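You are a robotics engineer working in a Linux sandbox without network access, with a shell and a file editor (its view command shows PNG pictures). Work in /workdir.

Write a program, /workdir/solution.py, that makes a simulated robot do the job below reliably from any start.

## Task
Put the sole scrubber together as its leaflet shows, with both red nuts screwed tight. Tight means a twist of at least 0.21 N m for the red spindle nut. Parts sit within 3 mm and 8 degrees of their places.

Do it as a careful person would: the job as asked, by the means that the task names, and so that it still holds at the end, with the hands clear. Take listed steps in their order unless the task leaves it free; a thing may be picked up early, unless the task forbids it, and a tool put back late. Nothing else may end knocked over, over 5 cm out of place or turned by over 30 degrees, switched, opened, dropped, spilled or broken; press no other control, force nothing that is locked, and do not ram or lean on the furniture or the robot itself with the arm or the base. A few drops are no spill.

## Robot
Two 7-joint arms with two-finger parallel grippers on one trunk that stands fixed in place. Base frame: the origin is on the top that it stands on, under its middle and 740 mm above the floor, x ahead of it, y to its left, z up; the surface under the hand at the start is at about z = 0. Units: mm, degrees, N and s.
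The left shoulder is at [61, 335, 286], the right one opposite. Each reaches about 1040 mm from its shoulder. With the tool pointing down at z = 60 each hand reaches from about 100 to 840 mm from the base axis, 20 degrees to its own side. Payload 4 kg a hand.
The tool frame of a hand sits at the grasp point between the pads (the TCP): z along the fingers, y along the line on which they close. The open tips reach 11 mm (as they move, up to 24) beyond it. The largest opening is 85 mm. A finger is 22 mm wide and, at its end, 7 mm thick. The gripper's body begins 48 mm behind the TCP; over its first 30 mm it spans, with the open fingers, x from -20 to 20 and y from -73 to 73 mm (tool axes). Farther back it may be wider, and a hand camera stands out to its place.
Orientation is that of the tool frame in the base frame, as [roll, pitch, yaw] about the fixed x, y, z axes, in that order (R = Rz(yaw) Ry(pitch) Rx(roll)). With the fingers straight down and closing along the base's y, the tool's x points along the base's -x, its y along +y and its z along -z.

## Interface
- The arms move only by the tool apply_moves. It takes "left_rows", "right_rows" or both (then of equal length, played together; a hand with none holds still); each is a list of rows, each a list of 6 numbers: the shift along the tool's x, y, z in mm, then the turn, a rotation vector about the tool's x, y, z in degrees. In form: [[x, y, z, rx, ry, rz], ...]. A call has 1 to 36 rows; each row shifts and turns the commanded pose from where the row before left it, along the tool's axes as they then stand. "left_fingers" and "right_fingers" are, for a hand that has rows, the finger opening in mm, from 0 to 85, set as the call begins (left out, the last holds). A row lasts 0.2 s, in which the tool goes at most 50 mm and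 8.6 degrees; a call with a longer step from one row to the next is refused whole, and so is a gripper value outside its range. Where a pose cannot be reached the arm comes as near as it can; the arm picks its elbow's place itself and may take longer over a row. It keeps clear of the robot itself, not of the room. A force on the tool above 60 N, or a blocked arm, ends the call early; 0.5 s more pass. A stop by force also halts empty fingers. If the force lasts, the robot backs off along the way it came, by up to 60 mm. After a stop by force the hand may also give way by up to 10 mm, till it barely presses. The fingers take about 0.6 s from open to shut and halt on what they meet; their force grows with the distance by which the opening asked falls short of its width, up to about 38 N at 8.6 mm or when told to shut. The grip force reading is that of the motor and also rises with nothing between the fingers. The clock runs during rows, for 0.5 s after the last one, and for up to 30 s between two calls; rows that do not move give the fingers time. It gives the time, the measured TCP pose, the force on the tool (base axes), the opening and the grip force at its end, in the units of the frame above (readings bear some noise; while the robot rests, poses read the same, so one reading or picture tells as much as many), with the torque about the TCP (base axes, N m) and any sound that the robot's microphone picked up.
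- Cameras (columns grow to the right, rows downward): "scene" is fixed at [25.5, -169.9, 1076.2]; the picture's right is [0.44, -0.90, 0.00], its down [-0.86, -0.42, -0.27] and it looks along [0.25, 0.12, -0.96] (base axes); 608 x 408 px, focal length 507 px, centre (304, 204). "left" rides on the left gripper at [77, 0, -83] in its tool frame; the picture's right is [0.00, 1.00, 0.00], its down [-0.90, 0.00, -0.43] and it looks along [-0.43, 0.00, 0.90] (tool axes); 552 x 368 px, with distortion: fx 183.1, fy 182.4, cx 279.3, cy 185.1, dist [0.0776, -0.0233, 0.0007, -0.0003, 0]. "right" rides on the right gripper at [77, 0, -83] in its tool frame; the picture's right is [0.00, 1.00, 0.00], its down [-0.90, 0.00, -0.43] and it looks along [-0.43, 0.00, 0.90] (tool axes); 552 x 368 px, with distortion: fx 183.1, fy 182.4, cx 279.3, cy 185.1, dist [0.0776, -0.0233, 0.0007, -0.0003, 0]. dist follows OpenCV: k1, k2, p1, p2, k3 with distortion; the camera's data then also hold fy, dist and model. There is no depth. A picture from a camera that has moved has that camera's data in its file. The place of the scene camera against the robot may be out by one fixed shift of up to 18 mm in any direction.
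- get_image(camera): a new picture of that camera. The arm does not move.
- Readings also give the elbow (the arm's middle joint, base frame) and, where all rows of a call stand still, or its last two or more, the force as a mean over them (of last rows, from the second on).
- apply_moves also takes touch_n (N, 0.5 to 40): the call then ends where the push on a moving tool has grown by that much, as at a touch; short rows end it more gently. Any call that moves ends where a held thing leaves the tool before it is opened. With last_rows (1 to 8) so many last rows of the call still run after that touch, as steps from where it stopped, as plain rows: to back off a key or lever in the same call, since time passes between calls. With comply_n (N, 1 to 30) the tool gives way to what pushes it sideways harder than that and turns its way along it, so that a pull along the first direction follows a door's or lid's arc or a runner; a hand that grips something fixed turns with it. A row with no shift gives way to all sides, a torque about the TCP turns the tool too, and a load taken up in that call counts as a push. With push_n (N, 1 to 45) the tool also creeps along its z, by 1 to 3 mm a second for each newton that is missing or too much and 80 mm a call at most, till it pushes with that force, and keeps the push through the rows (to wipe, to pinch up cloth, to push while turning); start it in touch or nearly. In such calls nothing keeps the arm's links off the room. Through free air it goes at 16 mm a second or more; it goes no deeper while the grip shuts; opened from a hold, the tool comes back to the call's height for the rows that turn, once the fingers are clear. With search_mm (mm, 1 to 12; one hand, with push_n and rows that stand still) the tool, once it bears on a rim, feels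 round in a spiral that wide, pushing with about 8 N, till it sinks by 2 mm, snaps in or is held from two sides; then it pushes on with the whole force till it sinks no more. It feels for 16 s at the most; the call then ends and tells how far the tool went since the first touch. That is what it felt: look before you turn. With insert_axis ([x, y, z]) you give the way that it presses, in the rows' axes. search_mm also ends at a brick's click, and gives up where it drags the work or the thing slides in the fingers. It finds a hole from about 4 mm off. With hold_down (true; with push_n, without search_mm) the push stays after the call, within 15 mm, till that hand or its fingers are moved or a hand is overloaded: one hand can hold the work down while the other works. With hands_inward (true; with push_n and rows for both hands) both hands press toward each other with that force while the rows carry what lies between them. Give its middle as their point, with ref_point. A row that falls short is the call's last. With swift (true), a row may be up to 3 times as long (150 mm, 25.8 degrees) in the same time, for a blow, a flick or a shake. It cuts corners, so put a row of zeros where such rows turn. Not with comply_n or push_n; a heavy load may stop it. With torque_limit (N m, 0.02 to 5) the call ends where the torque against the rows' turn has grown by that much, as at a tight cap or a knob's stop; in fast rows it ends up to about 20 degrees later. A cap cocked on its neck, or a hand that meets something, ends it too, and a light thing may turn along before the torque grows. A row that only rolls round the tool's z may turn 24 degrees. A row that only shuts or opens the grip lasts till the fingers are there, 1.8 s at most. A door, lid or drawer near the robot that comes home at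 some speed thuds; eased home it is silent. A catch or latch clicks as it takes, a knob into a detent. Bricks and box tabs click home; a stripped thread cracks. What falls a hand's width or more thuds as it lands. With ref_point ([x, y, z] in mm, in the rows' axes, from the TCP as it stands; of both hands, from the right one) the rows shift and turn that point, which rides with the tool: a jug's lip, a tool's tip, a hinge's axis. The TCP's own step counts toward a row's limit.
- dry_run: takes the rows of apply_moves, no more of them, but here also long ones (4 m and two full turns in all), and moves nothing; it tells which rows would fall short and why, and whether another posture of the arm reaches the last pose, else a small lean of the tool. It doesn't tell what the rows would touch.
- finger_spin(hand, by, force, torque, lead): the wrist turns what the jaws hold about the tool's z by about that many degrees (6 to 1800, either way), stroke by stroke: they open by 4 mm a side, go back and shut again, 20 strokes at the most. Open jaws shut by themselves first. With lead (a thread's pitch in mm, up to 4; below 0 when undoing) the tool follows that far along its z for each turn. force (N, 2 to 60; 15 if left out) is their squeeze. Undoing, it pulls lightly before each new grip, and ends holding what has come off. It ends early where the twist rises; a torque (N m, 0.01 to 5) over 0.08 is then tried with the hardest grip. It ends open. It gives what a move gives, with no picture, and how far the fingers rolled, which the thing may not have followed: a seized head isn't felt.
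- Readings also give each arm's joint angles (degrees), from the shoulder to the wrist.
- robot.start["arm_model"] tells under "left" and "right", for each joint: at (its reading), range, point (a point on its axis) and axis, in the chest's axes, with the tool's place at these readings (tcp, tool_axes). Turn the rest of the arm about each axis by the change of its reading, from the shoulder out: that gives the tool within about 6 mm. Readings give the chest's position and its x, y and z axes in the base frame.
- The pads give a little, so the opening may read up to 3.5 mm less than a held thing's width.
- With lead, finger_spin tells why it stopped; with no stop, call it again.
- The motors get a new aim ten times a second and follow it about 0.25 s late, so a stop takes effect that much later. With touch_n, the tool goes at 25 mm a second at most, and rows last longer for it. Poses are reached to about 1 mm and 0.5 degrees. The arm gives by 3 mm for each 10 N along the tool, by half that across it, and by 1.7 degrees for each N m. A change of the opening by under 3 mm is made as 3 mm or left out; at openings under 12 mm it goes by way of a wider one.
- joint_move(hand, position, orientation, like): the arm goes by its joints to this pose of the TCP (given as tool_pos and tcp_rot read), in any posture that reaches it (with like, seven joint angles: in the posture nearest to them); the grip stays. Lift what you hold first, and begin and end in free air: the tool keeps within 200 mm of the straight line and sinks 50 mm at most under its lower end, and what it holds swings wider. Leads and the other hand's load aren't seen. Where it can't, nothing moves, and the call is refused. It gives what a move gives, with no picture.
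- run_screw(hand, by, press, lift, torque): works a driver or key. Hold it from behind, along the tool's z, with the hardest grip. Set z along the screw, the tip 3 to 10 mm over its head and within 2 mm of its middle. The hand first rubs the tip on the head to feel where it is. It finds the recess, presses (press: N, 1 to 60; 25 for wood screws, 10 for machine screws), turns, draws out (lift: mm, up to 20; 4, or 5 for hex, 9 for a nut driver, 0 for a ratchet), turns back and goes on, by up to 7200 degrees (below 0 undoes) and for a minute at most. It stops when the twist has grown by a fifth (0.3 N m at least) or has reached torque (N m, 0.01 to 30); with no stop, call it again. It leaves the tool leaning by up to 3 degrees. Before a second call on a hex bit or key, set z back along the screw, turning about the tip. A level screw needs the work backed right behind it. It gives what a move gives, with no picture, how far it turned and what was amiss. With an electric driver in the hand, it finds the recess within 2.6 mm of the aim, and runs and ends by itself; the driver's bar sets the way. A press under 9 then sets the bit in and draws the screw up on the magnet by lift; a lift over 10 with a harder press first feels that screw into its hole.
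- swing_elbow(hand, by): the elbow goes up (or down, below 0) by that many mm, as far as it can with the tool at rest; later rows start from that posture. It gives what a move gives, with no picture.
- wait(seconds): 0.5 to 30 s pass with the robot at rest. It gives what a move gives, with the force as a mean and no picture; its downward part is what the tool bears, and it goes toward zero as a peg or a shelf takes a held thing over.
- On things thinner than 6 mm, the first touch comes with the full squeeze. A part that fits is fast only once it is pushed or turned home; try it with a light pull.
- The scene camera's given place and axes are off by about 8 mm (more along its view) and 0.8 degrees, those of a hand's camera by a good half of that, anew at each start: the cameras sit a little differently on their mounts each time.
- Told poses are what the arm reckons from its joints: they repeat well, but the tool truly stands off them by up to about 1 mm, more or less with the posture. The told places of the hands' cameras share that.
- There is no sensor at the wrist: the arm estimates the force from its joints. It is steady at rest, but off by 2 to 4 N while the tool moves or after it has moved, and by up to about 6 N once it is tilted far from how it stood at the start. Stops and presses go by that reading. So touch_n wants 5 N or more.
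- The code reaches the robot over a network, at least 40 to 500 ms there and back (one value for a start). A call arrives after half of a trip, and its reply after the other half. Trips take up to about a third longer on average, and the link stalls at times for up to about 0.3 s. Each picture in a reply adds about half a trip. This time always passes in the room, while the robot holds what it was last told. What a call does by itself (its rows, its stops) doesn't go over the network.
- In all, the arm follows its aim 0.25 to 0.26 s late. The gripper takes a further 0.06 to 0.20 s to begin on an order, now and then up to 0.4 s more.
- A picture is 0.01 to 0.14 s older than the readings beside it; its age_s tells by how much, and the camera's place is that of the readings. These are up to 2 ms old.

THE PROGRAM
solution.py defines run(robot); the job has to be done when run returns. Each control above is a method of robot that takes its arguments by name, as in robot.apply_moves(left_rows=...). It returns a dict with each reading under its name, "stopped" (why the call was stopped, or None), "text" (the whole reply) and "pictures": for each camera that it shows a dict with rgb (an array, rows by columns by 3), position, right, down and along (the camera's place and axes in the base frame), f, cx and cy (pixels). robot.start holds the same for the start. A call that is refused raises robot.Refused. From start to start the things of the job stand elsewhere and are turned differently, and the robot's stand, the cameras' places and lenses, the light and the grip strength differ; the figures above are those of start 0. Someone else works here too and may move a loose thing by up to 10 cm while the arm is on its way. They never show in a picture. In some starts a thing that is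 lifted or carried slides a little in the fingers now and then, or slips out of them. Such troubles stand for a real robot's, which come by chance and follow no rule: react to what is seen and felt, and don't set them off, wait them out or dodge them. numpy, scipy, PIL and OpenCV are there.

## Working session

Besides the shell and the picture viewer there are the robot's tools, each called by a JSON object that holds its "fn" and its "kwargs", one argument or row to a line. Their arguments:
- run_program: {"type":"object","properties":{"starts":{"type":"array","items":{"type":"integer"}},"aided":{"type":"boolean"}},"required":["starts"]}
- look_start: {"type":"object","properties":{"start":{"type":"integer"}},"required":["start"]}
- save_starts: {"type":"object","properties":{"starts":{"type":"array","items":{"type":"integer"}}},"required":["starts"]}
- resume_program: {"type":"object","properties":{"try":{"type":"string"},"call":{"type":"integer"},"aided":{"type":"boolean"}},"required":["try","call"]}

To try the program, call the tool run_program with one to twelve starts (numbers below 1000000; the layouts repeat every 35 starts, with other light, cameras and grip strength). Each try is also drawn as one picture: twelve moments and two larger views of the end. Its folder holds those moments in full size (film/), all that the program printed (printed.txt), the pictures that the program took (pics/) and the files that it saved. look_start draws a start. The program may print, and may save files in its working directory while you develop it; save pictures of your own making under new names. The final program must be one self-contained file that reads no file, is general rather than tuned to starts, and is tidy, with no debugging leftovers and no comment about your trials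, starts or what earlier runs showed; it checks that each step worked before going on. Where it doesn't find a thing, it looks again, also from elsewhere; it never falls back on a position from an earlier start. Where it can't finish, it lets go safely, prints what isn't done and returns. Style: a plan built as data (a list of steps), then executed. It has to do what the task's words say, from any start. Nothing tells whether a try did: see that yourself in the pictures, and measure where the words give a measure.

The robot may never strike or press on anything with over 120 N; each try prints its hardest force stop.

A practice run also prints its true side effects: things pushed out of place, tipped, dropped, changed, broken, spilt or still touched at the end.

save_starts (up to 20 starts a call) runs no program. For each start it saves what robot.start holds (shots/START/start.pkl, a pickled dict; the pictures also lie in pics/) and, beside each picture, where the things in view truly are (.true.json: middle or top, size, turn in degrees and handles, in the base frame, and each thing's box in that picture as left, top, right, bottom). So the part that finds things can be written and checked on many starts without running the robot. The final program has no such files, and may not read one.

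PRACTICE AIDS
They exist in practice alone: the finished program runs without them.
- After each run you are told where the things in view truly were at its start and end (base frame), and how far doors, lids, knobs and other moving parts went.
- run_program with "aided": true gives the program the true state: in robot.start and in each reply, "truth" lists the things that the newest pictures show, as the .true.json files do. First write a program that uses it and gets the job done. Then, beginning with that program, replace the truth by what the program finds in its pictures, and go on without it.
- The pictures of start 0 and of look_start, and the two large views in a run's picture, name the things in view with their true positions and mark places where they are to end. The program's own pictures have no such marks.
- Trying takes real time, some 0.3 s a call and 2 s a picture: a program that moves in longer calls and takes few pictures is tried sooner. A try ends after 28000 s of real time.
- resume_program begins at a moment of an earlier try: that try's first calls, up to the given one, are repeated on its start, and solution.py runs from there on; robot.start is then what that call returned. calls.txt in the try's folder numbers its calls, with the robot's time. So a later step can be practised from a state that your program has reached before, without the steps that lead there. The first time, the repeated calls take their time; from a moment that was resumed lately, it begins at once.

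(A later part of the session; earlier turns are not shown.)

```bash
cd /workdir && cat src/c_parts.py src/d_arm.py
```

```text
# ---------------------------------------------------------------- finding the parts

SHIFT, RISE, TILT, TURN = [0, 1], [2], [3, 4], [5]  # what a fit may change, of bench_steps
SEEN = 0.62  # how well the views have to bear out a part


def ramp(values, low, high):
    return np.clip((values - low) / (high - low), 0, 1)


def band(image, inner, outer):
    """Mean of a bench map over a ring round each cell."""
    reach = int(outer / CELL)
    radius = np.hypot(*np.mgrid[-reach:reach + 1, -reach:reach + 1]) * CELL
    kernel = ((radius >= inner) & (radius <= outer)).astype(np.float32)
    return cv2.filter2D(image, -1, kernel / kernel.sum())


def evidence(view, xs, ys, base):
    """For each kind a map of how much the view speaks for such a part standing there, and a map of what it sees."""
    colours = view.colours()
    flange, seen = view.sample(colours, level_grid(xs, ys, base + KINDS["flange"].height))
    light = tint(flange, "light")
    face = band(light, 10.5, 17) + 1e-3
    blemish = np.sqrt(np.abs(band(light * light, 10.5, 17) / face ** 2 - 1))
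    blemish += band(np.abs(tint(flange, "blue")) + np.abs(tint(flange, "green")), 0, 17)
    maps = {"flange": ramp(1 - band(light, 0, 4.5) / face - 2 * blemish, 0.1, 0.35) * ramp(face, 0.4, 0.6)}

    red = ramp(tint(flange, "red"), 0.2, 0.35)
    maps["nut"] = ramp(band(red, 5, 12) - 1.5 * band(red, 20, 28), 0.45, 0.7)

    ring = view.sample(colours, level_grid(xs, ys, base + RING.height))[0]
    light, orange = tint(ring, "light"), ramp(tint(ring, "orange"), 0.15, 0.3)
    hub = ramp(band(orange, 9.5, 13) - band(orange, 18, 25), 0.5, 0.7)
    hub *= ramp(1 - band(light, 0, 4.5) / (band(light, 9.5, 13) + 0.05), 0.2, 0.4)
    blue, bright = ramp(band(tint(ring, "blue"), 18, 25), 0.25, 0.4), ramp(band(light, 18, 25), 0.35, 0.55)
    maps["blue ring"] = hub * blue
    maps["white ring"] = hub * (1 - blue) * bright
    maps["black ring"] = hub * (1 - blue) * (1 - bright)

    yellow = ramp(tint(colours, "yellow"), 0.25, 0.38)
    smooth = cv2.blur(colours, (3, 3))
    brown = ramp(tint(smooth, "orange"), 0.12, 0.25) * (1 - yellow)
    bristles = brown * ramp(tint(smooth, "light"), 0.45, 0.3)
    for name, layers in (("guard", ((yellow, 5), (yellow, 30), (yellow, 52))), ("brush", ((brown, 8), (bristles, 26)))):
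        maps[name] = np.min([view.sample(image, level_grid(xs, ys, base + z))[0] for image, z in layers], 0)
    return maps, band(seen.astype(np.float32), 0, 14) > 0.9


def spot_parts(views, xs, ys, base=0.0):
    """All that looks like a part standing at this height in the area, best first: (name, rough pose)."""
    votes, count = dict.fromkeys(KINDS, 0), 0
    for view in views:
        maps, seen = evidence(view, xs, ys, base)
        count = count + seen
        for name, kind in KINDS.items():
            votes[name] = votes[name] + seen * (cv2.dilate(maps[name], np.ones((3, 3))) if kind.round else maps[name])
    found = []
    for name, kind in KINDS.items():
        share = (votes[name] / np.maximum(count, min(len(views), 4))).astype(np.float32)
        best, yaws = ((cv2.GaussianBlur(share, (0, 0), 1.0), np.zeros_like(share)) if kind.round else
                      match_oblong(share, CELL, kind.half[0], kind.width / 2 + 1))
        while best.max() > 0.25:
            row, column = np.unravel_index(best.argmax(), best.shape)
            found.append((best.max(), name, Pose.flat(xs[row], ys[column], base, yaws[row, column])))
            best[np.hypot(xs[:, None] - xs[row], ys - ys[column]) < 1.4 * kind.half[0]] = 0
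    return [(name, pose) for _, name, pose in sorted(found, key=lambda entry: -entry[0])]


def outline(name):
    """A part's level edges: points and outward normals, their heights on the side toward the camera and
    on the far side (None where there is no edge to go by), the tint that shows them and its outward change."""
    kind = KINDS[name]
    top, hole = kind.height, rectangle(HOLE_HALF, HOLE_HALF, 0, 2.2, 2)
    if name == "flange":
        return [(hole, top, top, "light", 1)]
    if name == "nut":
        return [(circle(3.7, 0, 12), top, top, "warm", 1), (circle(14.6, 0), 5.0, top, "red", -1)]
    if name == "guard":
        return [(rectangle(45, 9, 0, 3, 3), 0.7, 14.3, "yellow", -1), (rectangle(45, 2.5, 0, 2, 6), None, top - 1, "yellow", -1)]
    if name == "brush":
        points, normals = rectangle(42.5, 22.5, 0, 7, 4)
        sides = normals[:, 1] != 0
        return [(rectangle(45, 25, 0, 7, 3), 1.5, None, "warm", -1), ((points[sides], normals[sides]), None, top - 2, "orange", -1)]
    return [(hole, top, top, "warm", 1), (circle(HUB_R, 0), top, top, "warm", -1)]


def part_edges(view, name, pose, reach):
    """The part's edges in a view: model points, pixels found, search directions, and which are distinct."""
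    eye, pieces = pose.inverse()(view.camera.p), []
    for (points, normals), near, far, channel, sign in outline(name):
        heights = np.where(((eye - points) * normals).sum(1) > 0, np.float64(near), np.float64(far))
        keep = np.isfinite(heights)
        points, normals = (points + np.outer(heights, UP))[keep], normals[keep]
        if keep.any():
            found, across, steep = find_edges(view, view.channel(channel), pose(points), normals @ pose.R.T, reach, sign)
            pieces.append((points, found, across, steep > 0.05))
    return [np.concatenate(column) for column in zip(*pieces)]


def fit_part(views, name, pose, freedoms, reaches=(4.0, 2.0, 1.5)):
    """Fit a part's pose to its edges; the freedoms are the steps, in its own axes, that it may take.

    Returns the pose and the share of its edges that are where that pose puts them.
    """
    for reach in reaches:
        sights = [part_edges(view, name, pose, reach) for view in views]

        def misfit(amounts):
            moved = pose.nudged(amounts @ freedoms)
            return np.concatenate([np.where(distinct, ((view.project(moved(points)) - found) * across).sum(1), 9)
                                   for view, (points, found, across, distinct) in zip(views, sights)] + [0.02 * amounts])

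        fit = least_squares(misfit, np.zeros(len(freedoms)), loss="soft_l1", f_scale=0.3, max_nfev=20)
        pose = pose.nudged(fit.x @ freedoms)
    return pose, np.mean(np.abs(fit.fun[:-len(freedoms)]) < 1.0)


def fit_by_hole(views, name, pose, freedoms):
    """Like fit_part for a part with a square hole, whose turn comes from the fourfold pattern of light round it."""
    spokes = circle(1, 0, 48)[1]
    rim = np.multiply.outer([1.05, 1.17, 1.3], spokes) * HOLE_HALF + UP * KINDS[name].height

    def squared(pose):
        light = sum(view.sample(view.channel("light"), pose(rim))[0].sum(0) for view in views)
        return pose * Pose.flat(0, 0, 0, np.angle(light @ (spokes[:, 0] + 1j * spokes[:, 1]) ** 4, deg=True) / 4)

    for reaches in ((4.0, 2.0), (1.5,)):
        pose = squared(pose)
        pose, support = fit_part(views, name, pose, bench_steps(pose)[freedoms], reaches)
    return squared(pose), support


def bench_steps(pose):
    """Shifts along and turns about the bench's x, y and z, as steps in the pose's own axes."""
    return np.kron(np.eye(2), pose.R)


class Silhouettes:
    """The patches that mark a part in some views, to which its shape can be fitted however it lies.

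    They are those of its colour; of a ring only the hub counts, and of a flange the dark hole.
    """
    FAN = circle(1, 0, 24)[1][:, :2].T

    def __init__(self, views, name):
        self.views, self.name, self.kind = views, name, KINDS[name]
        self.patches = [self.find_patches(view.colours()) for view in views]

    def marking(self, colours):
        """Positive where a picture shows the part's mark."""
        if self.name == "guard":
            return tint(colours, "yellow") - 0.28
        if self.name == "nut":
            return tint(colours, "red") - 0.2
        smooth, near = cv2.GaussianBlur(colours, (0, 0), 0.7), np.ones((7, 7))
        if self.name == "flange":
            face = cv2.morphologyEx(smooth, cv2.MORPH_CLOSE, cv2.getStructuringElement(cv2.MORPH_ELLIPSE, (13, 13)))
            shade, grey = tint(smooth, "light") / tint(face, "light"), 0.3 - np.abs(tint(face, "blue")) - np.abs(tint(face, "green"))
            return np.minimum(np.minimum(0.5 + 0.5 * cv2.erode(shade, near), 0.8) - shade, grey)
        brown = np.minimum(tint(smooth, "orange") - 0.13, 0.38 - cv2.dilate(tint(smooth, "yellow"), np.ones((3, 3))))
        warm = tint(smooth, "warm")
        if self.kind is RING:
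            return np.minimum(brown - 0.05, warm - 0.45 * (cv2.dilate(warm, near) + cv2.erode(warm, near)))
        return brown

    def find_patches(self, colours):
        """Convex outlines of the marks in a picture."""
        fine = (cv2.resize(self.marking(colours), None, fx=3, fy=3) > 0).astype(np.uint8)
        patches = []
        for contour in cv2.findContours(fine, cv2.RETR_LIST, cv2.CHAIN_APPROX_SIMPLE)[0]:
            hull, size = cv2.convexHull(contour), -cv2.contourArea(contour, oriented=True)
            if size > 100 and (self.name != "flange" or 0.85 * cv2.contourArea(hull) < size < 4000):
                patches.append((hull.astype(np.float32) - 1) / 3)
        return patches

    def shape(self, view, pose):
        """Points that span the part's mark as this view sees it."""
        kind = self.kind
        if kind.period == 90:
            face = kind.face(pose, view.camera.p)
            return pose((circle(HUB_R, face, 24) if kind is RING else rectangle(HOLE_HALF, HOLE_HALF, face, 1, 9))[0])
        return pose(kind.hull - (0.0 if kind.round else 1.5) * np.sign(kind.hull - kind.middle))

    def compare(self, view, patches, pose):
        """How far the patches at this pose reach in each direction, which of these the view shows, and their overlap."""
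        points = self.shape(view, pose)
        pixels = view.project(points)
        expected, area = cv2.convexHull(pixels.astype(np.float32)), cv2.contourArea
        shown = view.shows(points)[(pixels @ self.FAN).argmax(0)]
        own = [patch for patch in patches if area(patch) < 4 * area(expected)
               and cv2.intersectConvexConvex(expected, patch)[0] > 0.4 * min(area(patch), area(expected))]
        if not own:
            return np.zeros(len(shown)), shown & False, 0.0
        found = cv2.convexHull(np.concatenate(own))
        common = cv2.intersectConvexConvex(expected, found)[0]
        return (found[:, 0] @ self.FAN).max(0), shown, common / (area(expected) + area(found) - common)

    def fit(self, pose, freedoms):
        """The pose that fits best near this one, and how well it overlaps the patches in each view."""
        for loss in ("soft_l1", "cauchy"):
            sights = [self.compare(view, patches, pose) for view, patches in zip(self.views, self.patches)]
            steps = bench_steps(pose)[freedoms]

            def misfit(amounts):
                moved = pose.nudged(amounts @ steps)
                return np.concatenate([(reach - (view.project(self.shape(view, moved)) @ self.FAN).max(0))[shown]
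                                       for view, (reach, shown, _) in zip(self.views, sights)] + [0.01 * amounts])

            pose = pose.nudged(least_squares(misfit, np.zeros(len(steps)), loss=loss, f_scale=0.7, max_nfev=20).x @ steps)
        return pose, np.array([self.compare(view, patches, pose)[2] for view, patches in zip(self.views, self.patches)])

    def wood_match(self, pose):
        """How much lighter a brush in this pose looks where its wood is than where its bristles are."""
        face = rectangle(25, 10, 0, 0, 10)[0]
        pieces = [rectangle(45, 25, 6, 8, 10), rectangle(42, 22, 24, 8, 10), (face, 0 * face - UP), (face + UP * 30, 0 * face + UP)]
        points, normals = map(np.concatenate, zip(*pieces))
        total = 0
        for view in self.views:
            facing = np.maximum((unit(pose.inverse()(view.camera.p) - points) * normals).sum(1) - 0.3, 0)
            total += (view.sample(view.channel("light"), pose(points)[None])[0][0] - 0.3) @ (facing * np.sign(12 - points[:, 2]))
        return total

    def spot(self, xs, ys, solids):
        """Places off the solids at which the views agree on a mark, best first."""
        grid = np.array([level_grid(xs, ys, z) for z in np.arange(4, 165, 7)])
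        votes = count = 0
        for view, patches in zip(self.views, self.patches):
            marks = np.zeros_like(view.eye.free)
            for patch in patches:
                cv2.fillConvexPoly(marks, patch.round().astype(np.int32), 1)
            marked, seen = view.sample(marks, np.concatenate(grid))
            votes, count = votes + (seen & (marked > 0)), count + seen
        share = ((votes > 1) * votes / np.maximum(count, 3)).reshape(grid.shape[:3]) ** 2
        for solid in solids:
            share[share > 0] *= solid.distance(grid[share > 0]) > 2
        share, places = ndimage.gaussian_filter(share, (0.7, 1.5, 1.5)), []
        while share.max() > 0.02 and len(places) < 6:
            places.append(grid[np.unravel_index(share.argmax(), share.shape)])
            share[np.linalg.norm(grid - places[-1], axis=-1) < 20 + self.kind.half[0]] = 0
        return places

    def fit_anyhow(self, place, solids):
        """The best fit for a part near this place: with any side down on the bench, or else on or against a solid."""
        kind, resting, others = self.kind, [], []
        for side, yaw in product((("z", 0), ("y", 45), *kind.falls), range(0, 360, 45)):
            axes = turn("z", yaw) @ turn(*side)
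            others.append(self.fit(Pose(place - axes @ kind.middle, axes), SHIFT + RISE + TURN))
            if side != ("y", 45):
                resting.append(self.fit(others[-1][0].shifted(UP * -kind.bottom(others[-1][0])), SHIFT + TURN))
        others.sort(key=lambda fit: -fit[1].mean())
        tilted = [self.fit(pose, SHIFT + RISE + TILT + TURN) for pose, _ in others[:12]]

        def merit(fit, bonus):
            pose, overlaps = fit
            propped = min(solid.distance(pose(kind.edges)).min() for solid in solids) < 8
            return overlaps.mean() + bonus + 0.01 * min(kind.bottom(pose), 0) - 0.1 * (not propped and bonus < 0)

        fits = [(fit, bonus) for group, bonus in ((resting, 0.0), (others[:1], -0.03), (tilted, -0.06)) for fit in group]
        pose, overlaps = max(fits, key=lambda entry: merit(*entry))[0]
        if self.name == "brush":
            pose = max(pose, pose * Pose(2 * kind.middle, turn("x", 180)), key=self.wood_match)
        return kind.plainly(pose), np.sort(overlaps)[min(len(overlaps) // 2, len(overlaps) - 2)]


def measure(views, name, pose):
    """Pose of a part that lies about so, and how well the views bear it out (0 to 1)."""
    kind = KINDS[name]
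    if kind.period == 90 and pose.upright:
        return fit_by_hole(views, name, pose, SHIFT)
    freedoms = SHIFT if kind.round and pose.upright else SHIFT + TURN
    pose, overlaps = Silhouettes(views, name).fit(pose, freedoms)
    if pose.upright:
        pose = fit_part(views, name, pose, bench_steps(pose)[freedoms], (4.0, 2.0, 1.5)[name != "brush":])[0]
    return pose, np.median(overlaps)


def showing(views, place, most=4):
    """The nearest views that show a place."""
    views = [view for view in views if view.shows(place + circle(12, 0, 6)[0]).all()]
    return sorted(views, key=lambda view: np.linalg.norm(view.camera.p - place))[:most]


def sight(views, name, pose):
    """Measure a part near this pose in the nearest views that show it; None if they don't bear it out."""
    kind = KINDS[name]
    views = showing(views, pose(kind.middle))
    for chosen in [views] * (len(views) > 1) + [[view] for view in views]:
        found, support = measure(chosen, name, pose)
        if support > SEEN and np.linalg.norm(found.p - pose.p) < 0.8 * kind.half[0]:
            return found
    return None


def on_seat(views, name, seat):
    """Whether the views show a part of this name on this seat."""
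    kind = KINDS[name]
    if not views:
        return False
    if name == "nut":  # as far down its thread as this, or farther
        pose, overlaps = Silhouettes(views, name).fit(seat, RISE)
        return np.median(overlaps) > 0.5 and -14 < pose.p[2] - seat.p[2] < 4
    if not kind.round:
        pose, support = measure(views, name, seat)
        return support > 0.5 and np.abs(seat.step_to(pose)).max() < 6
    return name == disc_name(views, kind, seat)


def disc_name(views, kind, pose):
    """Which flange or ring lies in this pose, by the colours of its face; None if it looks like neither."""
    def sample(view):
        face = kind.face(pose, view.camera.p)
        return view.sample(view.colours(), pose([circle(radius, face)[0] for radius in (11.5, kind.half[0] - 4)]))[0]

    hub, rim = np.concatenate([sample(view) for view in views], 1)
    orange, light = np.mean(tint(hub, "orange") > 0.1), np.median(tint(hub, "light"))
    if orange > 0.5 and np.median(tint(rim, "blue")) > 0.3:
        return "blue ring"
    if 0.1 < orange <= 0.5 or np.median(np.abs(tint(rim, "blue")) + np.abs(tint(rim, "green"))) > 0.25:
        return None
    if orange > 0.5:
        return "white ring" if np.median(tint(rim, "light")) > 0.6 * light else "black ring"
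    return "flange" if light > 0.3 else None


def spot_lost(views, name, xs, ys, solids):
    """Poses in which a part of this name may lie in the area, off the solids."""
    kind = KINDS[name]
    for place in Silhouettes(views, name).spot(xs[::2], ys[::2], solids):
        chosen = showing(views, place, 8)
        if len(chosen) > 1:
            pose, support = Silhouettes(chosen, name).fit_anyhow(place, solids)
            if (support > SEEN and min(solid.distance(pose(kind.middle)) for solid in solids) > -1
                    and (kind.period != 90 or disc_name(chosen, kind, pose) == name)):
                yield pose
# ---------------------------------------------------------------- the arms

class Arm:
    """Kinematics of one arm, kept in the elbow-up posture in which its links lie in an upright plane."""

    def __init__(self, start, hand):
        model = start["arm_model"][hand]
        chest = Pose(np.array(start["chest position"]), np.array(start["chest axes"]).T)
        points, tcp = chest(model["point"]), chest(model["tcp"])
        self.shoulder = np.array([points[0, 0], points[0, 1], points[1, 2]])
        self.upper, self.fore, self.hand = np.linalg.norm(np.diff([*points[1:6:2], tcp], axis=0), axis=1)
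        self.limits = np.array(model["range"]) + np.outer([5, 3, 3, 4, 5, 4, 7], [1, -1])
        self.limits[3, 0], self.limits[5, 0] = 22, 12  # a nearly straight elbow or wrist follows rows badly
        side = SIDE[hand]
        self.signs = np.array([-side, 1, side, 1, side, 1, side])
        self.shunned = []  # postures near which the arm has met something

    def posture(self, tool):
        """Joint angles that reach the tool pose, or None."""
        wrist = tool.p - self.hand * tool.R[:, 2] - self.shoulder
        bend = (wrist @ wrist - self.upper ** 2 - self.fore ** 2) / (2 * self.upper * self.fore)
        if abs(bend) > 1:
            return None
        bend = np.arccos(bend)
        pitch = np.arctan2(np.hypot(*wrist[:2]), wrist[2]) - np.arctan2(self.fore * np.sin(bend),
                                                                        self.upper + self.fore * np.cos(bend))
        swing, pitch, bend = np.degrees([np.arctan2(wrist[1], wrist[0]), pitch, bend])
        rest = (turn("z", swing) @ turn("y", pitch + bend)).T @ tool.R * [-1, -1, 1]
        roll = np.degrees(np.arctan2(rest[1, 2], rest[0, 2]))
        rest = turn("z", -roll) @ rest
        tip, spin = np.degrees([np.arctan2(rest[0, 2], rest[2, 2]), np.arctan2(rest[1, 0], rest[1, 1])])
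        joints = np.array([swing, pitch, 0, bend, roll, tip, spin]) * self.signs
        possible = np.all((joints > self.limits[:, 0]) & (joints < self.limits[:, 1]))
        return joints if possible and all(np.abs(joints - other).max() > 15 for other in self.shunned) else None

    def follow(self, tools):
        """Postures that go smoothly through a row of tool poses, or None."""
        postures = []
        for tool in tools:
            postures.append(self.posture(tool))
            if postures[-1] is None:
                return None
        return postures if np.abs(np.diff(postures, axis=0)).max(initial=0) < 35 else None

    def legs(self, start, goal):
        """Postures that cut a swing into legs so short that the arm takes each straight in its joints."""
        middle = (start + goal) / 2
        ends = [self.links(joints)[2].p for joints in (start, middle, goal)]
        if np.linalg.norm((ends[0] + ends[2]) / 2 - ends[1]) < 70 and np.all(np.abs(goal - start) < [90] * 6 + [140]):
            return [goal]
        return self.legs(start, middle) + self.legs(middle, goal)

    def links(self, joints):
        """Elbow, wrist and tool pose at these joint angles."""
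        q = joints * self.signs
        axes = turn("z", q[0]) @ turn("y", q[1])
        elbow = self.shoulder + self.upper * axes[:, 2]
        axes = axes @ turn("z", q[2]) @ turn("y", q[3])
        wrist = elbow + self.fore * axes[:, 2]
        axes = axes @ turn("z", q[4]) @ turn("y", q[5]) @ turn("z", q[6]) * [-1, -1, 1]
        return elbow, wrist, Pose(wrist + self.hand * axes[:, 2], axes)
```

```bash
cd /workdir && cat src/e_map.py src/f_hand.py
```

```text
# ---------------------------------------------------------------- what stands in the way

class Solid:
    """An upright convex prism with a level or sloping top."""
    berth = 0.0  # the extra room that the arm's bulky joints are given

    def __init__(self, corners, top, slope=(0.0, 0.0), shrink=0.0):
        self.corners = cv2.convexHull(np.asarray(corners, np.float32)[:, :2].copy())[:, 0].astype(float)
        self.normals = unit(np.roll(self.corners, -1, 0) - self.corners)[:, ::-1] * [1, -1]
        self.offsets = (self.normals * self.corners).sum(1) - shrink
        self.top, self.slope = top, np.array(slope)
        self.middle = np.append(self.corners.mean(0), 0.0)

    @staticmethod
    def box(pose, half, top):
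        return Solid(pose([[x * half[0], y * half[1], 0] for x, y in product((-1, 1), (-1, 1))]), top)

    @staticmethod
    def column(middle, radius, top):
        return Solid(circle(radius, 0, 16)[0][:, :2] + middle[:2], top)

    def distance(self, points):
        side = (points[..., :2] @ self.normals.T - self.offsets).max(-1)
        above = (points[..., 2] - self.top - points[..., :2] @ self.slope) / np.hypot(1, np.linalg.norm(self.slope))
        return np.hypot(np.maximum(side, 0), np.maximum(above, 0)) + np.minimum(np.maximum(side, above), 0)


class Wall(Solid):
    """The solid that fills all beyond a line."""
    berth = 15.0

    def __init__(self, outward, offset):
        along = np.array([-outward[1], outward[0]])
        super().__init__([2000 * a * along + (offset + 2000 * b) * outward for a, b in product((-1, 1), (0, 1))], 3000.0)


class ArmBase(Solid):
    """An arm's base, with the room that the robot keeps round it from a little above the bench."""

    def __init__(self, arm, top):
        super().__init__(circle(51, 0, 16)[0] + arm.shoulder, top)

    def distance(self, points):
        return super().distance(points) - np.interp(points[..., 2], [20, 35, 60], [0, 9, 14])


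def part_solid(kind, pose):
    hull = pose(kind.hull)
    return Solid(hull, hull[:, 2].max())


def sweep_heights(views, xs, ys):
    """Points at which the views agree on the pattern that they see, from a sweep of level planes."""
    shades = [cv2.GaussianBlur(np.log(view.channel("light") + 0.15), (0, 0), 0.7) for view in views]
    levels, agreement = np.arange(0, 280, LEVEL_STEP), []
    for z in levels:
        grid = level_grid(xs, ys, z).astype(np.float32)
        total, squares, count = np.zeros((3, len(xs), len(ys)), np.float32)
        for view, shade in zip(views, shades):
            if view.camera.p[2] > z + 50:
                pattern, seen = view.sample(shade, grid)
                seen = cv2.GaussianBlur(seen.astype(np.float32), (0, 0), 1.5) > 0.999
                pattern -= cv2.GaussianBlur(pattern, (0, 0), 1.5)
                pattern *= seen / np.sqrt(cv2.GaussianBlur(pattern * pattern, (0, 0), 1.8) + 1e-3)
                total, squares, count = total + pattern, squares + pattern * pattern, count + seen
        agreement.append(cv2.GaussianBlur(total * total - squares, (0, 0), 1.8) / np.maximum(count * (count - 1), 12))
    return level_grid(xs, ys, levels[np.argmax(agreement, 0)])[np.max(agreement, 0) > 0.25]


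def clusters(points, least):
    """Groups of at least so many points that hang together."""
    cells = np.round((points - points.min(0)) / [2 * CELL, 2 * CELL, LEVEL_STEP]).astype(int)
    filled = np.zeros(cells.max(0) + 1, bool)
    filled[tuple(cells.T)] = True
    labels = ndimage.label(ndimage.maximum_filter(filled, (7, 7, 4)))[0][tuple(cells.T)]
    return [points[labels == label] for label in np.flatnonzero(np.bincount(labels) >= least)]


def enclose(points):
    """A solid round the points; a leaning board is taken to go on above what was seen of it."""
    level = np.c_[points[:, :2], np.ones(len(points))]
    triples = np.random.default_rng(0).integers(len(points), size=(300, 3))
    planes = (np.linalg.pinv(level[triples]) @ points[triples, 2:])[..., 0]
    fits = np.abs(planes @ level.T - points[:, 2]) < 10
    board = fits[fits.sum(1).argmax()]
    *slope, top = np.linalg.lstsq(level[board], points[board, 2], rcond=None)[0]
    steepness = np.linalg.norm(slope)
    if steepness < 1 or board.mean() < 0.4 or points[board, 2].min() > 40:
        return Solid(points, np.percentile(points[:, 2], 90) + 8, shrink=2.0)
    seen = points[board, :2]
    foot, ridge = (seen + np.outer(z - top - seen @ slope, slope) / steepness ** 2 for z in (0.0, BOARD_Z))
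    return Solid(np.r_[foot, ridge], top + 5, slope, shrink=3.0)


def find_walls(marks, inside):
    """Walls that rise from long straight marks on the bench, beyond all the points inside."""
    walls = []
    while True:
        best = (150, None, None)
        for outward in circle(1, 0, 720)[1][:, :2]:
            beyond = np.sort(marks @ outward)
            beyond = beyond[beyond > (inside @ outward).max()]
            counts = np.searchsorted(beyond, beyond + 14) - np.arange(len(beyond))
            if len(beyond) and counts.max() > best[0]:
                best = (counts.max(), outward, beyond[counts.argmax()] + 7)
        _, outward, offset = best
        if outward is None:
            return walls
        walls.append(Wall(outward, offset))
        marks = marks[marks @ outward < offset - 25]


def map_bench(views, known):
    """Solids for all that the views show besides the known solids: furniture, leaflets and walls."""
    def clear_of(solids, points):
        return points[np.min([solid.distance(points) for solid in solids], 0) > 22]

    points = clear_of(known, sweep_heights(views, np.arange(60, 840, 2 * CELL), np.arange(-680, 680, 2 * CELL)))
    solids = [enclose(group) for group in clusters(points[points[:, 2] > 15], 120)]
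    solids = [solid for solid in solids if solid.distance(np.array([k.middle for k in known])).min() > 0]
    inside = np.concatenate([solid.corners for solid in known])
    unseen = Wall(np.array([1.0, 0.0]), max(inside[:, 0].max() + 80, 700))
    return solids + [unseen] + find_walls(clear_of(solids + [unseen], points[points[:, 2] < 9])[:, :2], inside)


# ---------------------------------------------------------------- driving a hand

class Setback(Exception):
    """Something did not go as planned; the step can be tried anew."""


class Slip(Setback):
    """A part has left the fingers."""


@dataclass
class Load:
    part: "Part"
    hold: Pose  # the tool's pose in the part's frame
    width: float


class Hand:
    """One arm with its gripper and camera, as the program drives it."""

    def __init__(self, robot, name):
        self.robot, self.name = robot, name
        self.arm = Arm(robot.start, name)
        self.bound_for = None  # the posture of its last swing
        self.read(robot.start)
        self.aim = self.tool  # the commanded pose, from which rows go on
        self.trail = []  # the poses by which the hand gets back from its work into free air
        self.load = None
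        self.parked = False
        self.eye = Eye(robot.start["pictures"][name], self.tool)

    def read(self, reply):
        rotation = Rotation.from_euler("xyz", reply[f"{self.name}_tcp_rot"], degrees=True)
        self.tool = Pose(np.array(reply[f"{self.name}_tool_pos"], float), rotation.as_matrix())
        self.joints = np.array(reply[f"{self.name}_joint angles"], float)
        self.width = reply[f"{self.name}_width"]
        self.stopped = reply["stopped"] or ""
        if "blocked" in self.stopped and self.bound_for is not None:
            self.arm.shunned.append(self.bound_for)

    @property
    def foot(self):
        """The height of its load's foot."""
        return (self.tool * self.load.hold.inverse()).p[2]

    def holds(self, width):
        return max(width - 4, 2) < self.width < width + 6.5

    def check_load(self, since):
        """Make sure that the fingers still have what they had at that place."""
        if self.load and not self.holds(self.load.width):
            part = self.load.part
            part.lose(since)
            self.let_go()
            raise Slip(f"the {part.name} has slipped out of the fingers")

    def look(self):
        return View(self.eye, self.robot.get_image(camera=self.name)["pictures"][self.name]["rgb"], self.tool)

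    def swing(self, joints, back=True):
        """Go to a posture by the joints; where something stops the arm, it goes back by a leg."""
        self.bound_for = joints
        for leg in self.arm.legs(self.joints, joints):
            start, goal = self.joints, self.arm.links(leg)[2]
            angles = Rotation.from_matrix(goal.R).as_euler("xyz", degrees=True)
            try:
                self.read(self.robot.joint_move(hand=self.name, position=goal.p.tolist(), orientation=angles.tolist(),
                                                like=leg.tolist()))
            except self.robot.Refused as refusal:
                raise Setback(f"a move was refused: {refusal}") from refusal
            stopped, arrived = self.stopped, not self.stopped and np.linalg.norm(self.tool.p - goal.p) < 4
            self.aim, self.parked = goal if arrived else self.tool, False
            self.check_load(self.arm.links(start)[2].p)
            if not arrived:
                if back:
                    self.swing(start, back=False)
                raise Setback(f"the arm did not arrive: {stopped}")

    def can_follow(self, tools):
        rows = [start.step_to(goal).tolist() for start, goal in zip([self.aim] + tools, tools)]
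        return "fall short" not in self.robot.dry_run(**{f"{self.name}_rows": rows})["text"]

    def slide(self, goal, step=30.0, roll=6.0, opening=None, **options):
        """Go straight to a pose; true if the tool got there with no stop."""
        start = self.aim
        way, twist = goal.p - start.p, start.step_to(goal)[3:]
        count = int(np.clip(np.ceil(max(np.linalg.norm(way) / step, np.linalg.norm(twist) / roll)), 1, 36))
        axes = [start.nudged([0, 0, 0, *twist * k / count]).R for k in range(count)]
        options[f"{self.name}_rows"] = [[*(R.T @ way / count).tolist(), *(twist / count).tolist()] for R in axes]
        if opening is not None:
            options[f"{self.name}_fingers"] = float(opening)
        self.read(self.robot.apply_moves(**options))
        arrived = not self.stopped and np.linalg.norm(self.tool.p - goal.p) < 5
        if arrived:
            self.aim = goal
        elif "row's line" in self.stopped:
            share = np.clip((self.tool.p - start.p) @ way / max(way @ way, 1e-9), 0, 1)
            self.aim = start.nudged([*start.R.T @ way * share, *twist * share])
        else:
            self.aim = self.tool
        self.check_load(start.p)
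        return arrived

    def move(self, goal, **options):
        """Like slide, but it has to get there; a miss with no stop is made good once."""
        if not self.slide(goal, **options) and (self.stopped or not self.slide(goal, **options)):
            raise Setback(f"the tool did not arrive: {self.stopped or 'it fell short'}")

    def rise(self):
        """Go back up the trail."""
        while self.trail:
            goal = self.trail.pop()
            if goal.p[2] > self.aim.p[2] + 1:
                self.move(goal, touch_n=20)

    def grip(self, opening):
        self.slide(self.aim, opening=opening)

    def let_go(self):
        width, self.load = self.load.width, None
        self.grip(min(width + RELEASE, 85))

    def stroke(self, start, angle, roll, twist):
        """Take hold of the nut at this pose, turn it on and let go; true if this twist stopped the turn."""
        width = KINDS["nut"].width
        self.aim = self.aim.shifted(UP * (self.tool.p - self.aim.p))  # the arm follows the thread down by itself
        self.move(start, roll=15)
        self.grip(0)
        held = self.holds(width)
        if held:
            self.slide(start.nudged([0, 0, THREAD_PITCH * angle / 360, 0, 0, angle]), roll=roll, torque_limit=twist)
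        borne = "torque grew" in self.stopped
        self.grip(width + SPARE)
        if not held:
            raise Slip("the fingers did not close well on the nut")
        return borne
```

```bash
cd /workdir && cat src/g_plan.py
```

```text
# ---------------------------------------------------------------- choosing grasps and ways

PARK = np.array([0.0, -10, 0, 40, 0, 50, 90])
LEANS = range(-40, 61, 10)
NEAR = 50.0  # from where the hand has its last look at a part
HOVER_Z = 180.0  # of a part's foot over the housing
LOWEST_ON_SPINDLE = 75.0  # any lower and the spindle's pin would meet the palm
HANDY = level_grid(np.arange(160, 560, 40), np.arange(-440, 441, 40), 0.0).reshape(-1, 3)  # places in easy reach
DETOUR = 30.0  # the cost of a move that only takes a part to a handier place
SPARE, RELEASE = 16.0, 11.0  # how much wider than a part the fingers come down on it, and leave it


def tip_reach(opening):
    """How far the fingertips stand beyond the TCP."""
    return np.interp(opening, [10, 30, 40, 50, 55, 65, 75, 85], [24.5, 23.7, 22.6, 21.1, 20.1, 17.8, 14.8, 11.0])


@cache
def hand_balls(opening):
    """Balls that cover the hand: rows of x, y, z in the tool's axes and radius."""
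    tip, half = tip_reach(opening), opening / 2
    knuckle = [np.interp(opening, [0, 50, 85], values) for values in ([55, 61, 62], [-64, -76, -87])]
    finger = np.array([(x, half + 3.5, tip - 3.5, 3.5) for x in (-7.5, 0, 7.5)]
                      + [(x, half + out, tip - back, out) for x in (-5, 5) for out, back in ((6, 19), (8, 36))]
                      + [(x, y, z, 11) for x in (-6, 6) for y, z in np.linspace((half + 15, tip - 50), knuckle, 4)]
                      + [(0, 0.6 * half + 8, -52, 20), (0, 30, -88, 24), (56, 11, -146, 18), (56, 32, -146, 18)])
    body = ([(0, 0, -68, 21), (-41, 0, -95, 19), (-41, 0, -110, 19), (82, 0, -99, 21), (55, 0, -116, 11)]
            + [(0, 0, -z, 42 if z < 220 else 47) for z in range(120, 320, 30)])
    return np.r_[finger, finger * [1, -1, 1, 1], body]


def load_balls(load):
    """Balls that cover the hand together with the edges of its load."""
    points = load.hold.inverse()(load.part.kind.edges)
    return np.r_[hand_balls(load.width), np.c_[points, np.ones(len(points))]]


def clearance(arm, postures, balls, solids):
    """For each posture, the least gap between the solids or the bench and the arm with these balls on its tool."""
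    points = []
    for joints in postures:
        elbow, wrist, tool = arm.links(joints)
        points.append(np.r_[tool(balls[:, :3]), np.linspace(wrist, elbow, 7), np.linspace(elbow, arm.shoulder, 9)[:5]])
    points, radii = np.array(points), np.r_[balls[:, 3], np.full(12, 50.0)]
    over_bench = np.where(radii > 10, points[..., 2], np.inf)  # the fingers may come near it
    links = np.arange(len(radii)) >= len(balls)
    return (np.min([over_bench] + [solid.distance(points) - solid.berth * links for solid in solids], 0) - radii).min(1)


def room(arm, tools, balls, solids):
    """The clearance along a row of tool poses; far below zero if the arm can't follow them smoothly."""
    postures = arm.follow(tools)
    return clearance(arm, postures, balls, solids).min() if postures else -999.0


def awkwardness(arm, tool):
    """Grows where the wrist is nearly straight, turned over or near the end of its spin."""
    joints = arm.posture(tool)
    if joints is None:
        return 999.0
    roll, tip, spin = np.abs(joints[4:])
    return max(30 - tip, 0) / 5 + max(roll - 60, 0) / 25 + (spin / 150) ** 4


def lowering(kind, seat, hold):
    """Tool poses on the way from over the housing down to where a part is let go."""
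    lowest = max(seat.p[2], LOWEST_ON_SPINDLE * kind.round)
    return [seat.shifted(UP * (z - seat.p[2])) * hold for z in np.linspace(HOVER_Z, lowest, 4)]


def descent(tool):
    return [tool.shifted(UP * above) for above in (150, 110, 70, 35, 0)]


def approach(tool, last=NEAR, shift=UP * 100):
    """Poses from free air to a tool pose: down by this shift, then a last stretch along the fingers."""
    near = tool.shifted(-last * tool.R[:, 2])
    return [near.shifted(by) for by in (shift + UP * (NEAR - last), shift * [1, 1, 0] + UP * 25)] + [near, tool]


def finely(tools):
    """The same way with two more poses on each stretch."""
    return [Pose(p, a.R) for a, b in zip(tools, tools[1:]) for p in np.linspace(a.p, b.p, 4)[:3]] + tools[-1:]


def best_of(options, cost, merit, cap, floor=-150.0):
    """The option whose capped merit less its cost is highest, and that score; None if all are under the floor."""
    best, top = None, floor
    for price, option in sorted(((cost(option), option) for option in options), key=lambda pair: pair[0]):
        if cap - price <= top:
            break
        score = min(merit(option), cap) - price
        if score > top:
            best, top = option, score
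    return best, top


def best_approach(arm, tool, balls, solids, last):
    """The approach to a tool pose that slants off what is near, and leaves the most room."""
    def merit(shift):
        postures = arm.follow(finely(approach(tool, last, shift)))
        if not postures:
            return -999.0
        gaps = clearance(arm, postures, balls, solids)
        return min(gaps[:4].min(), 18) + 0.3 * min(gaps[0], 40) + 3 * min(gaps.min() - min(gaps[-1], 6), 0)

    shifts = [shift for top in (100, 160) for shift in [UP * top, *circle(25, top, 8)[0], *circle(50, top, 8)[0]]]
    best = best_of(shifts, lambda shift: 0.05 * np.hypot(*shift[:2]) + 0.02 * shift[2], merit, 30)[0]
    return approach(tool, last, shifts[0] if best is None else best)


@dataclass(eq=False)
class Part:
    name: str
    pose: Pose = None  # None while it isn't known where the part is
    mounted: bool = False
    tries: list = field(default_factory=list)  # the grasps that were tried on it
    lost_at: np.ndarray = None  # where it went missing, till it has been looked for

    def lose(self, place):
        self.pose, self.mounted, self.lost_at = None, False, place

    @property
    def kind(self):
        return KINDS[self.name]

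    @property
    def ready(self):
        """Whether it stands upright on the bench."""
        return self.pose.upright and self.pose.p[2] < 2

    def pinches(self):
        """The ways to close the pads on it: along which of its own axes (None for any level line), and the hand's yaw."""
        if self.kind.round and abs(self.pose.R[2, 2]) > 0.97:
            return [(None, yaw) for yaw in range(0, 360, 5)]
        return [(axis, np.degrees(np.arctan2(*self.pose.R[1::-1, axis])) + side)
                for axis, side in product((1, 2), (-90, 90)) if abs(self.pose.R[2, axis]) < 0.7]


@dataclass
class Grasp:
    hand: Hand
    part: Part
    axis: int
    yaw: float
    lean: float
    spare: float

    @property
    def width(self):
        return self.part.kind.height if self.axis == 2 else self.part.kind.width

    @property
    def opening(self):
        return self.width + self.spare

    def tool(self):
        """The tool's pose with the pads on the part."""
        part, kind, pose = self.part, self.part.kind, self.part.pose
        closing = turn("z", self.yaw)[:, 1]
        if self.axis:
            closing = pose.R[:, self.axis] * np.sign(pose.R[:, self.axis] @ closing)
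        ahead = unit(np.cross(closing, UP))
        axes = np.c_[ahead, closing, np.cross(ahead, closing)] @ pointing_down(0, self.lean)
        tip = tip_reach(self.width)
        pinch = axes @ [-4 * np.clip(self.lean / 20, -1, 1), 0, tip - 6]
        drop = -tip * axes[2, 2] + 11 * abs(axes[2, 0]) + (self.width / 2 + 5) * abs(axes[2, 1])
        middle = pose([0, 0, kind.height / 2 if self.axis == 2 else max(kind.height / 2, kind.floor + 2)])
        floor = max(kind.bottom(pose), 0) + (kind.floor if part.ready else 1.5)
        tips = floor if part.ready else max(floor, middle[2] - 8)
        return Pose(np.array([middle[0] - pinch[0], middle[1] - pinch[1], tips + drop]), axes)

    def load(self):
        hold = self.part.pose.inverse() * self.tool()
        if not self.axis and not self.part.kind.period:  # it has no front, so its y may be counted along the pads
            hold = Pose.flat(0, 0, 0, np.degrees(np.arctan2(*hold.R[:2, 1]))) * hold
        return Load(self.part, hold, self.width)

    def likeness(self, other):
        unlike = abs(wrap(other.yaw - self.yaw)) / 40 + abs(other.lean - self.lean) / 20 + abs(other.spare - self.spare) / 8
        return np.exp(-unlike) * (other.hand is self.hand)

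    def cost(self):
        """Prefer an upright and wide open hand, a short reach, the arm at work already, and no repeat of a failure."""
        repeats = sum(3 + 7 * self.likeness(other) for other in self.part.tries)
        offset, tool = self.part.pose.p - self.hand.arm.shoulder, self.tool()
        return (0.15 * abs(self.lean) + 0.15 * max(-self.lean, 0) + 0.6 * (SPARE - self.spare)
                + 0.006 * np.hypot(*offset[:2]) + repeats + 1.0 * self.hand.parked + awkwardness(self.hand.arm, tool))


class Bench:
    """What is known of the bench: the housing as each arm reckons it, the parts, and all else as solids."""

    def __init__(self, hands):
        self.hands, self.housing, self.others = hands, {}, []
        self.parts = [Part(name) for action, name, _ in PLAN if action == "mount"]

    def loose(self, name=None):
        return [part for part in self.parts if part.pose and not part.mounted and name in (None, part.name)]

    def solids(self, hand, without=None, axis=None, spindles=(-1, 1)):
        """All that this hand has to keep off, but for one part or what stands on one upright axis."""
        housing = self.housing[hand.name]
        things = [part_solid(part.kind, part.pose) for part in self.parts if part.pose and part is not without]
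        things += [Solid.column(housing([0, side * SPINDLE_Y, 0]), 7, PIN_Z) for side in spindles]
        things = [solid for solid in things if axis is None or np.hypot(*(solid.middle - axis)[:2]) > 6]
        bases = [ArmBase(other.arm, 330 if other is hand else 750) for other in self.hands]
        trunk = [Solid.column(np.zeros(2), 62, 135), Solid.column(np.zeros(2), 36, 1100)]
        return things + bases + trunk + [Solid.box(housing, HOUSING_HALF, DECK_Z + 2)] + self.others

    def stack(self, side):
        """The parts on one spindle, from the bottom up."""
        axis = self.housing[HANDS[0]]([0, side * SPINDLE_Y, 0])
        return sorted((part for part in self.parts if part.mounted and np.hypot(*(part.pose.p - axis)[:2]) < 6),
                      key=lambda part: part.pose.p[2])

    def seat(self, hand, name, side):
        """Where the next part of this name goes."""
        housing = self.housing[hand.name]
        if not KINDS[name].round:
            return housing * Pose.flat(0, side * SLOT_Y, DECK_Z)
        top = COLLAR_Z + sum(part.kind.height for part in self.stack(side))
        return housing * Pose.flat(0, side * SPINDLE_Y, THREAD_Z if name == "nut" else top)

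    def seating(self, hand, load, side):
        """The best of the turns in which a load fits its seat, and its score."""
        kind, seat = load.part.kind, self.seat(hand, load.part.name, side)
        balls, solids = hand_balls(kind.width + RELEASE), self.solids(hand, load.part, seat.p)
        return best_of([seat * Pose.flat(0, 0, 0, yaw) for yaw in np.arange(0, 360, kind.period or 30)],
                       lambda pose: awkwardness(hand.arm, pose * load.hold),
                       lambda pose: room(hand.arm, lowering(kind, pose, load.hold), balls, solids), 6, floor=-20)

    def laying(self, hand, load, foresight=False):
        """The best pose in which to set a load down on a free patch, if possible nearer to upright, and its score.

        With foresight, the pose also has to allow the next quarter turn.
        """
        part, balls, solids = load.part, hand_balls(min(load.width + RELEASE, 85)), self.solids(hand, load.part)
        spare = np.min([solid.distance(HANDY) for solid in solids], 0) - np.hypot(*part.kind.half)
        worth = np.minimum(spare, 60) - 0.03 * np.linalg.norm(HANDY - part.pose.p, axis=1)
        spots, turns, options = [], part.kind.quarter_turns(part.pose.R), []
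        for index in np.argsort(-worth):
            if spare[index] > 10 and all(np.linalg.norm(HANDY[index] - HANDY[other]) > 70 for other in spots):
                spots.append(index)
        for rest in part.kind.rests:
            _, tilt, down = rest[2] @ load.hold.R
            if part.kind.quarter_turns(rest) <= turns and abs(tilt) < 0.3 and down < -0.3:
                for index, yaw in product(spots[:10], range(0, 360, 30)):
                    hull = part.kind.hull @ (turn("z", yaw) @ rest).T
                    pose = Pose(HANDY[index] - [*hull.mean(0)[:2], hull[:, 2].min()], turn("z", yaw) @ rest)
                    options.append((pose, 0.05 * (worth.max() - worth[index]) + DETOUR * (part.kind.quarter_turns(rest) == turns > 0)))

        def merit(option):
            gap = room(hand.arm, descent(option[0] * load.hold), balls, solids) - 8
            if gap < -10 or not foresight or not part.kind.quarter_turns(option[0].R):
                return gap if gap >= -10 else -999.0
            held_at, part.pose = part.pose, option[0]
            then = self.choose_grasp([part], 0)[1]
            part.pose = held_at
            return min(gap, max(then + 10, -30))

        best, score = best_of(options, lambda option: option[1] + awkwardness(hand.arm, option[0] * load.hold), merit, 6)
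        return best and best[0], score

    def choose_grasp(self, parts, side):
        """The one of these parts, the arm and the grasp with the most room at both ends, and its score."""
        options = [Grasp(hand, part, axis, yaw, lean, spare)
                   for part, hand, lean, spare in product(parts, self.hands, LEANS, (SPARE, SPARE / 2))
                   for axis, yaw in part.pinches()]
        solids = {(hand, part): self.solids(hand, part) for part, hand in product(parts, self.hands)}

        def merit(grasp):
            hand, part = grasp.hand, grasp.part
            gap = room(hand.arm, finely(approach(grasp.tool())), hand_balls(grasp.opening), solids[hand, part])
            if gap < (-2 if part.tries else -10):  # the solids are generous, so a tight grasp is worth one try
                return -999.0
            pose, then = self.seating(hand, grasp.load(), side) if part.ready else (None, 0)
            if not pose:
                pose, then = self.laying(hand, grasp.load())
                then -= DETOUR * part.ready
            return min(gap, 14) + 2 * min(gap - 4, 0) + min(then - 5, 0) if pose else -999.0

        return best_of(options, Grasp.cost, merit, 14)

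    def choose_drag(self, part):
        """The arm, the pose of its shut fingers on top of a part, and the shift that takes the part best into the open."""
        edges, solids = part.pose(part.kind.edges), {hand: self.solids(hand, part) for hand in self.hands}
        top = np.append(part.pose(part.kind.middle)[:2], edges[:, 2].max())

        def gain(way):
            track = edges + np.linspace(0, 1, 12)[:, None, None] * way
            gaps = np.min([solid.distance(track) for solid in solids[self.hands[0]]], (0, 2))
            return (min(gaps[-1], 30) + 4 * min(gaps.min() - min(gaps[0], 3), 0) - 0.03 * np.linalg.norm(way)
                    - 0.1 * np.hypot(*(HANDY - top - way).T[:2]).min())

        def merit(option):
            hand, tool, way, _ = option
            return 3 * room(hand.arm, finely(approach(tool) + [tool.shifted(way)]), hand_balls(0), solids[hand])

        ways = sorted((way for length in (60, 120, 200) for way in circle(length, 0, 24)[0]), key=gain)[-8:]
        poses = [(Pose(top, pointing_down(yaw, lean)).nudged([0, 0, -tip_reach(0), 0, 0, 0]), 0.2 * abs(lean))
                 for yaw, lean in product(range(0, 360, 30), LEANS)]
        options = [(hand, tool, way, cost - worth + 0.3 * awkwardness(hand.arm, tool))
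                   for hand, (tool, cost), (way, worth) in product(self.hands, poses, zip(ways, map(gain, ways)))]
        best = best_of(options, lambda option: option[3], merit, 24)[0]
        if not best or merit(best) < -12:
            raise Setback(f"the {part.name} lies where the fingers don't get to it")
        return best[:3]

    def route(self, hand, goal):
        """Postures by which the arm swings to a goal posture with room to spare."""
        if not self.others:  # the survey keeps high above the bench
            return [goal]
        arm, start = hand.arm, hand.joints
        balls = load_balls(hand.load) if hand.load else hand_balls(round(hand.width))
        solids = self.solids(hand, hand.load and hand.load.part)

        def beside(joints):
            shifts = [UP * 70, UP * 160, *circle(110, 90, 8)[0]]
            return [via for via in (arm.posture(arm.links(joints)[2].shifted(by)) for by in shifts) if via is not None]

        def merit(way):
            legs = [np.linspace(a, b, 2 + int(np.abs(b - a).max() / 4)) for a, b in zip([start] + way, way)]
            return clearance(arm, np.concatenate(legs), balls, solids).min()

        ends = min(*clearance(arm, [start, goal], balls, solids), 30)
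        ways = [[goal]] + [[via, goal] for joints in (start, goal, (start + goal) / 2) for via in beside(joints)]
        ways += [[first, second, goal] for first, second in product(beside(start), beside(goal))]
        way = best_of(ways, lambda option: 3 * len(option), merit, ends - 2)[0]
        if not way or merit(way) < min(ends - 4, 14):
            raise Setback("there is no free way for the arm")
        return way
```

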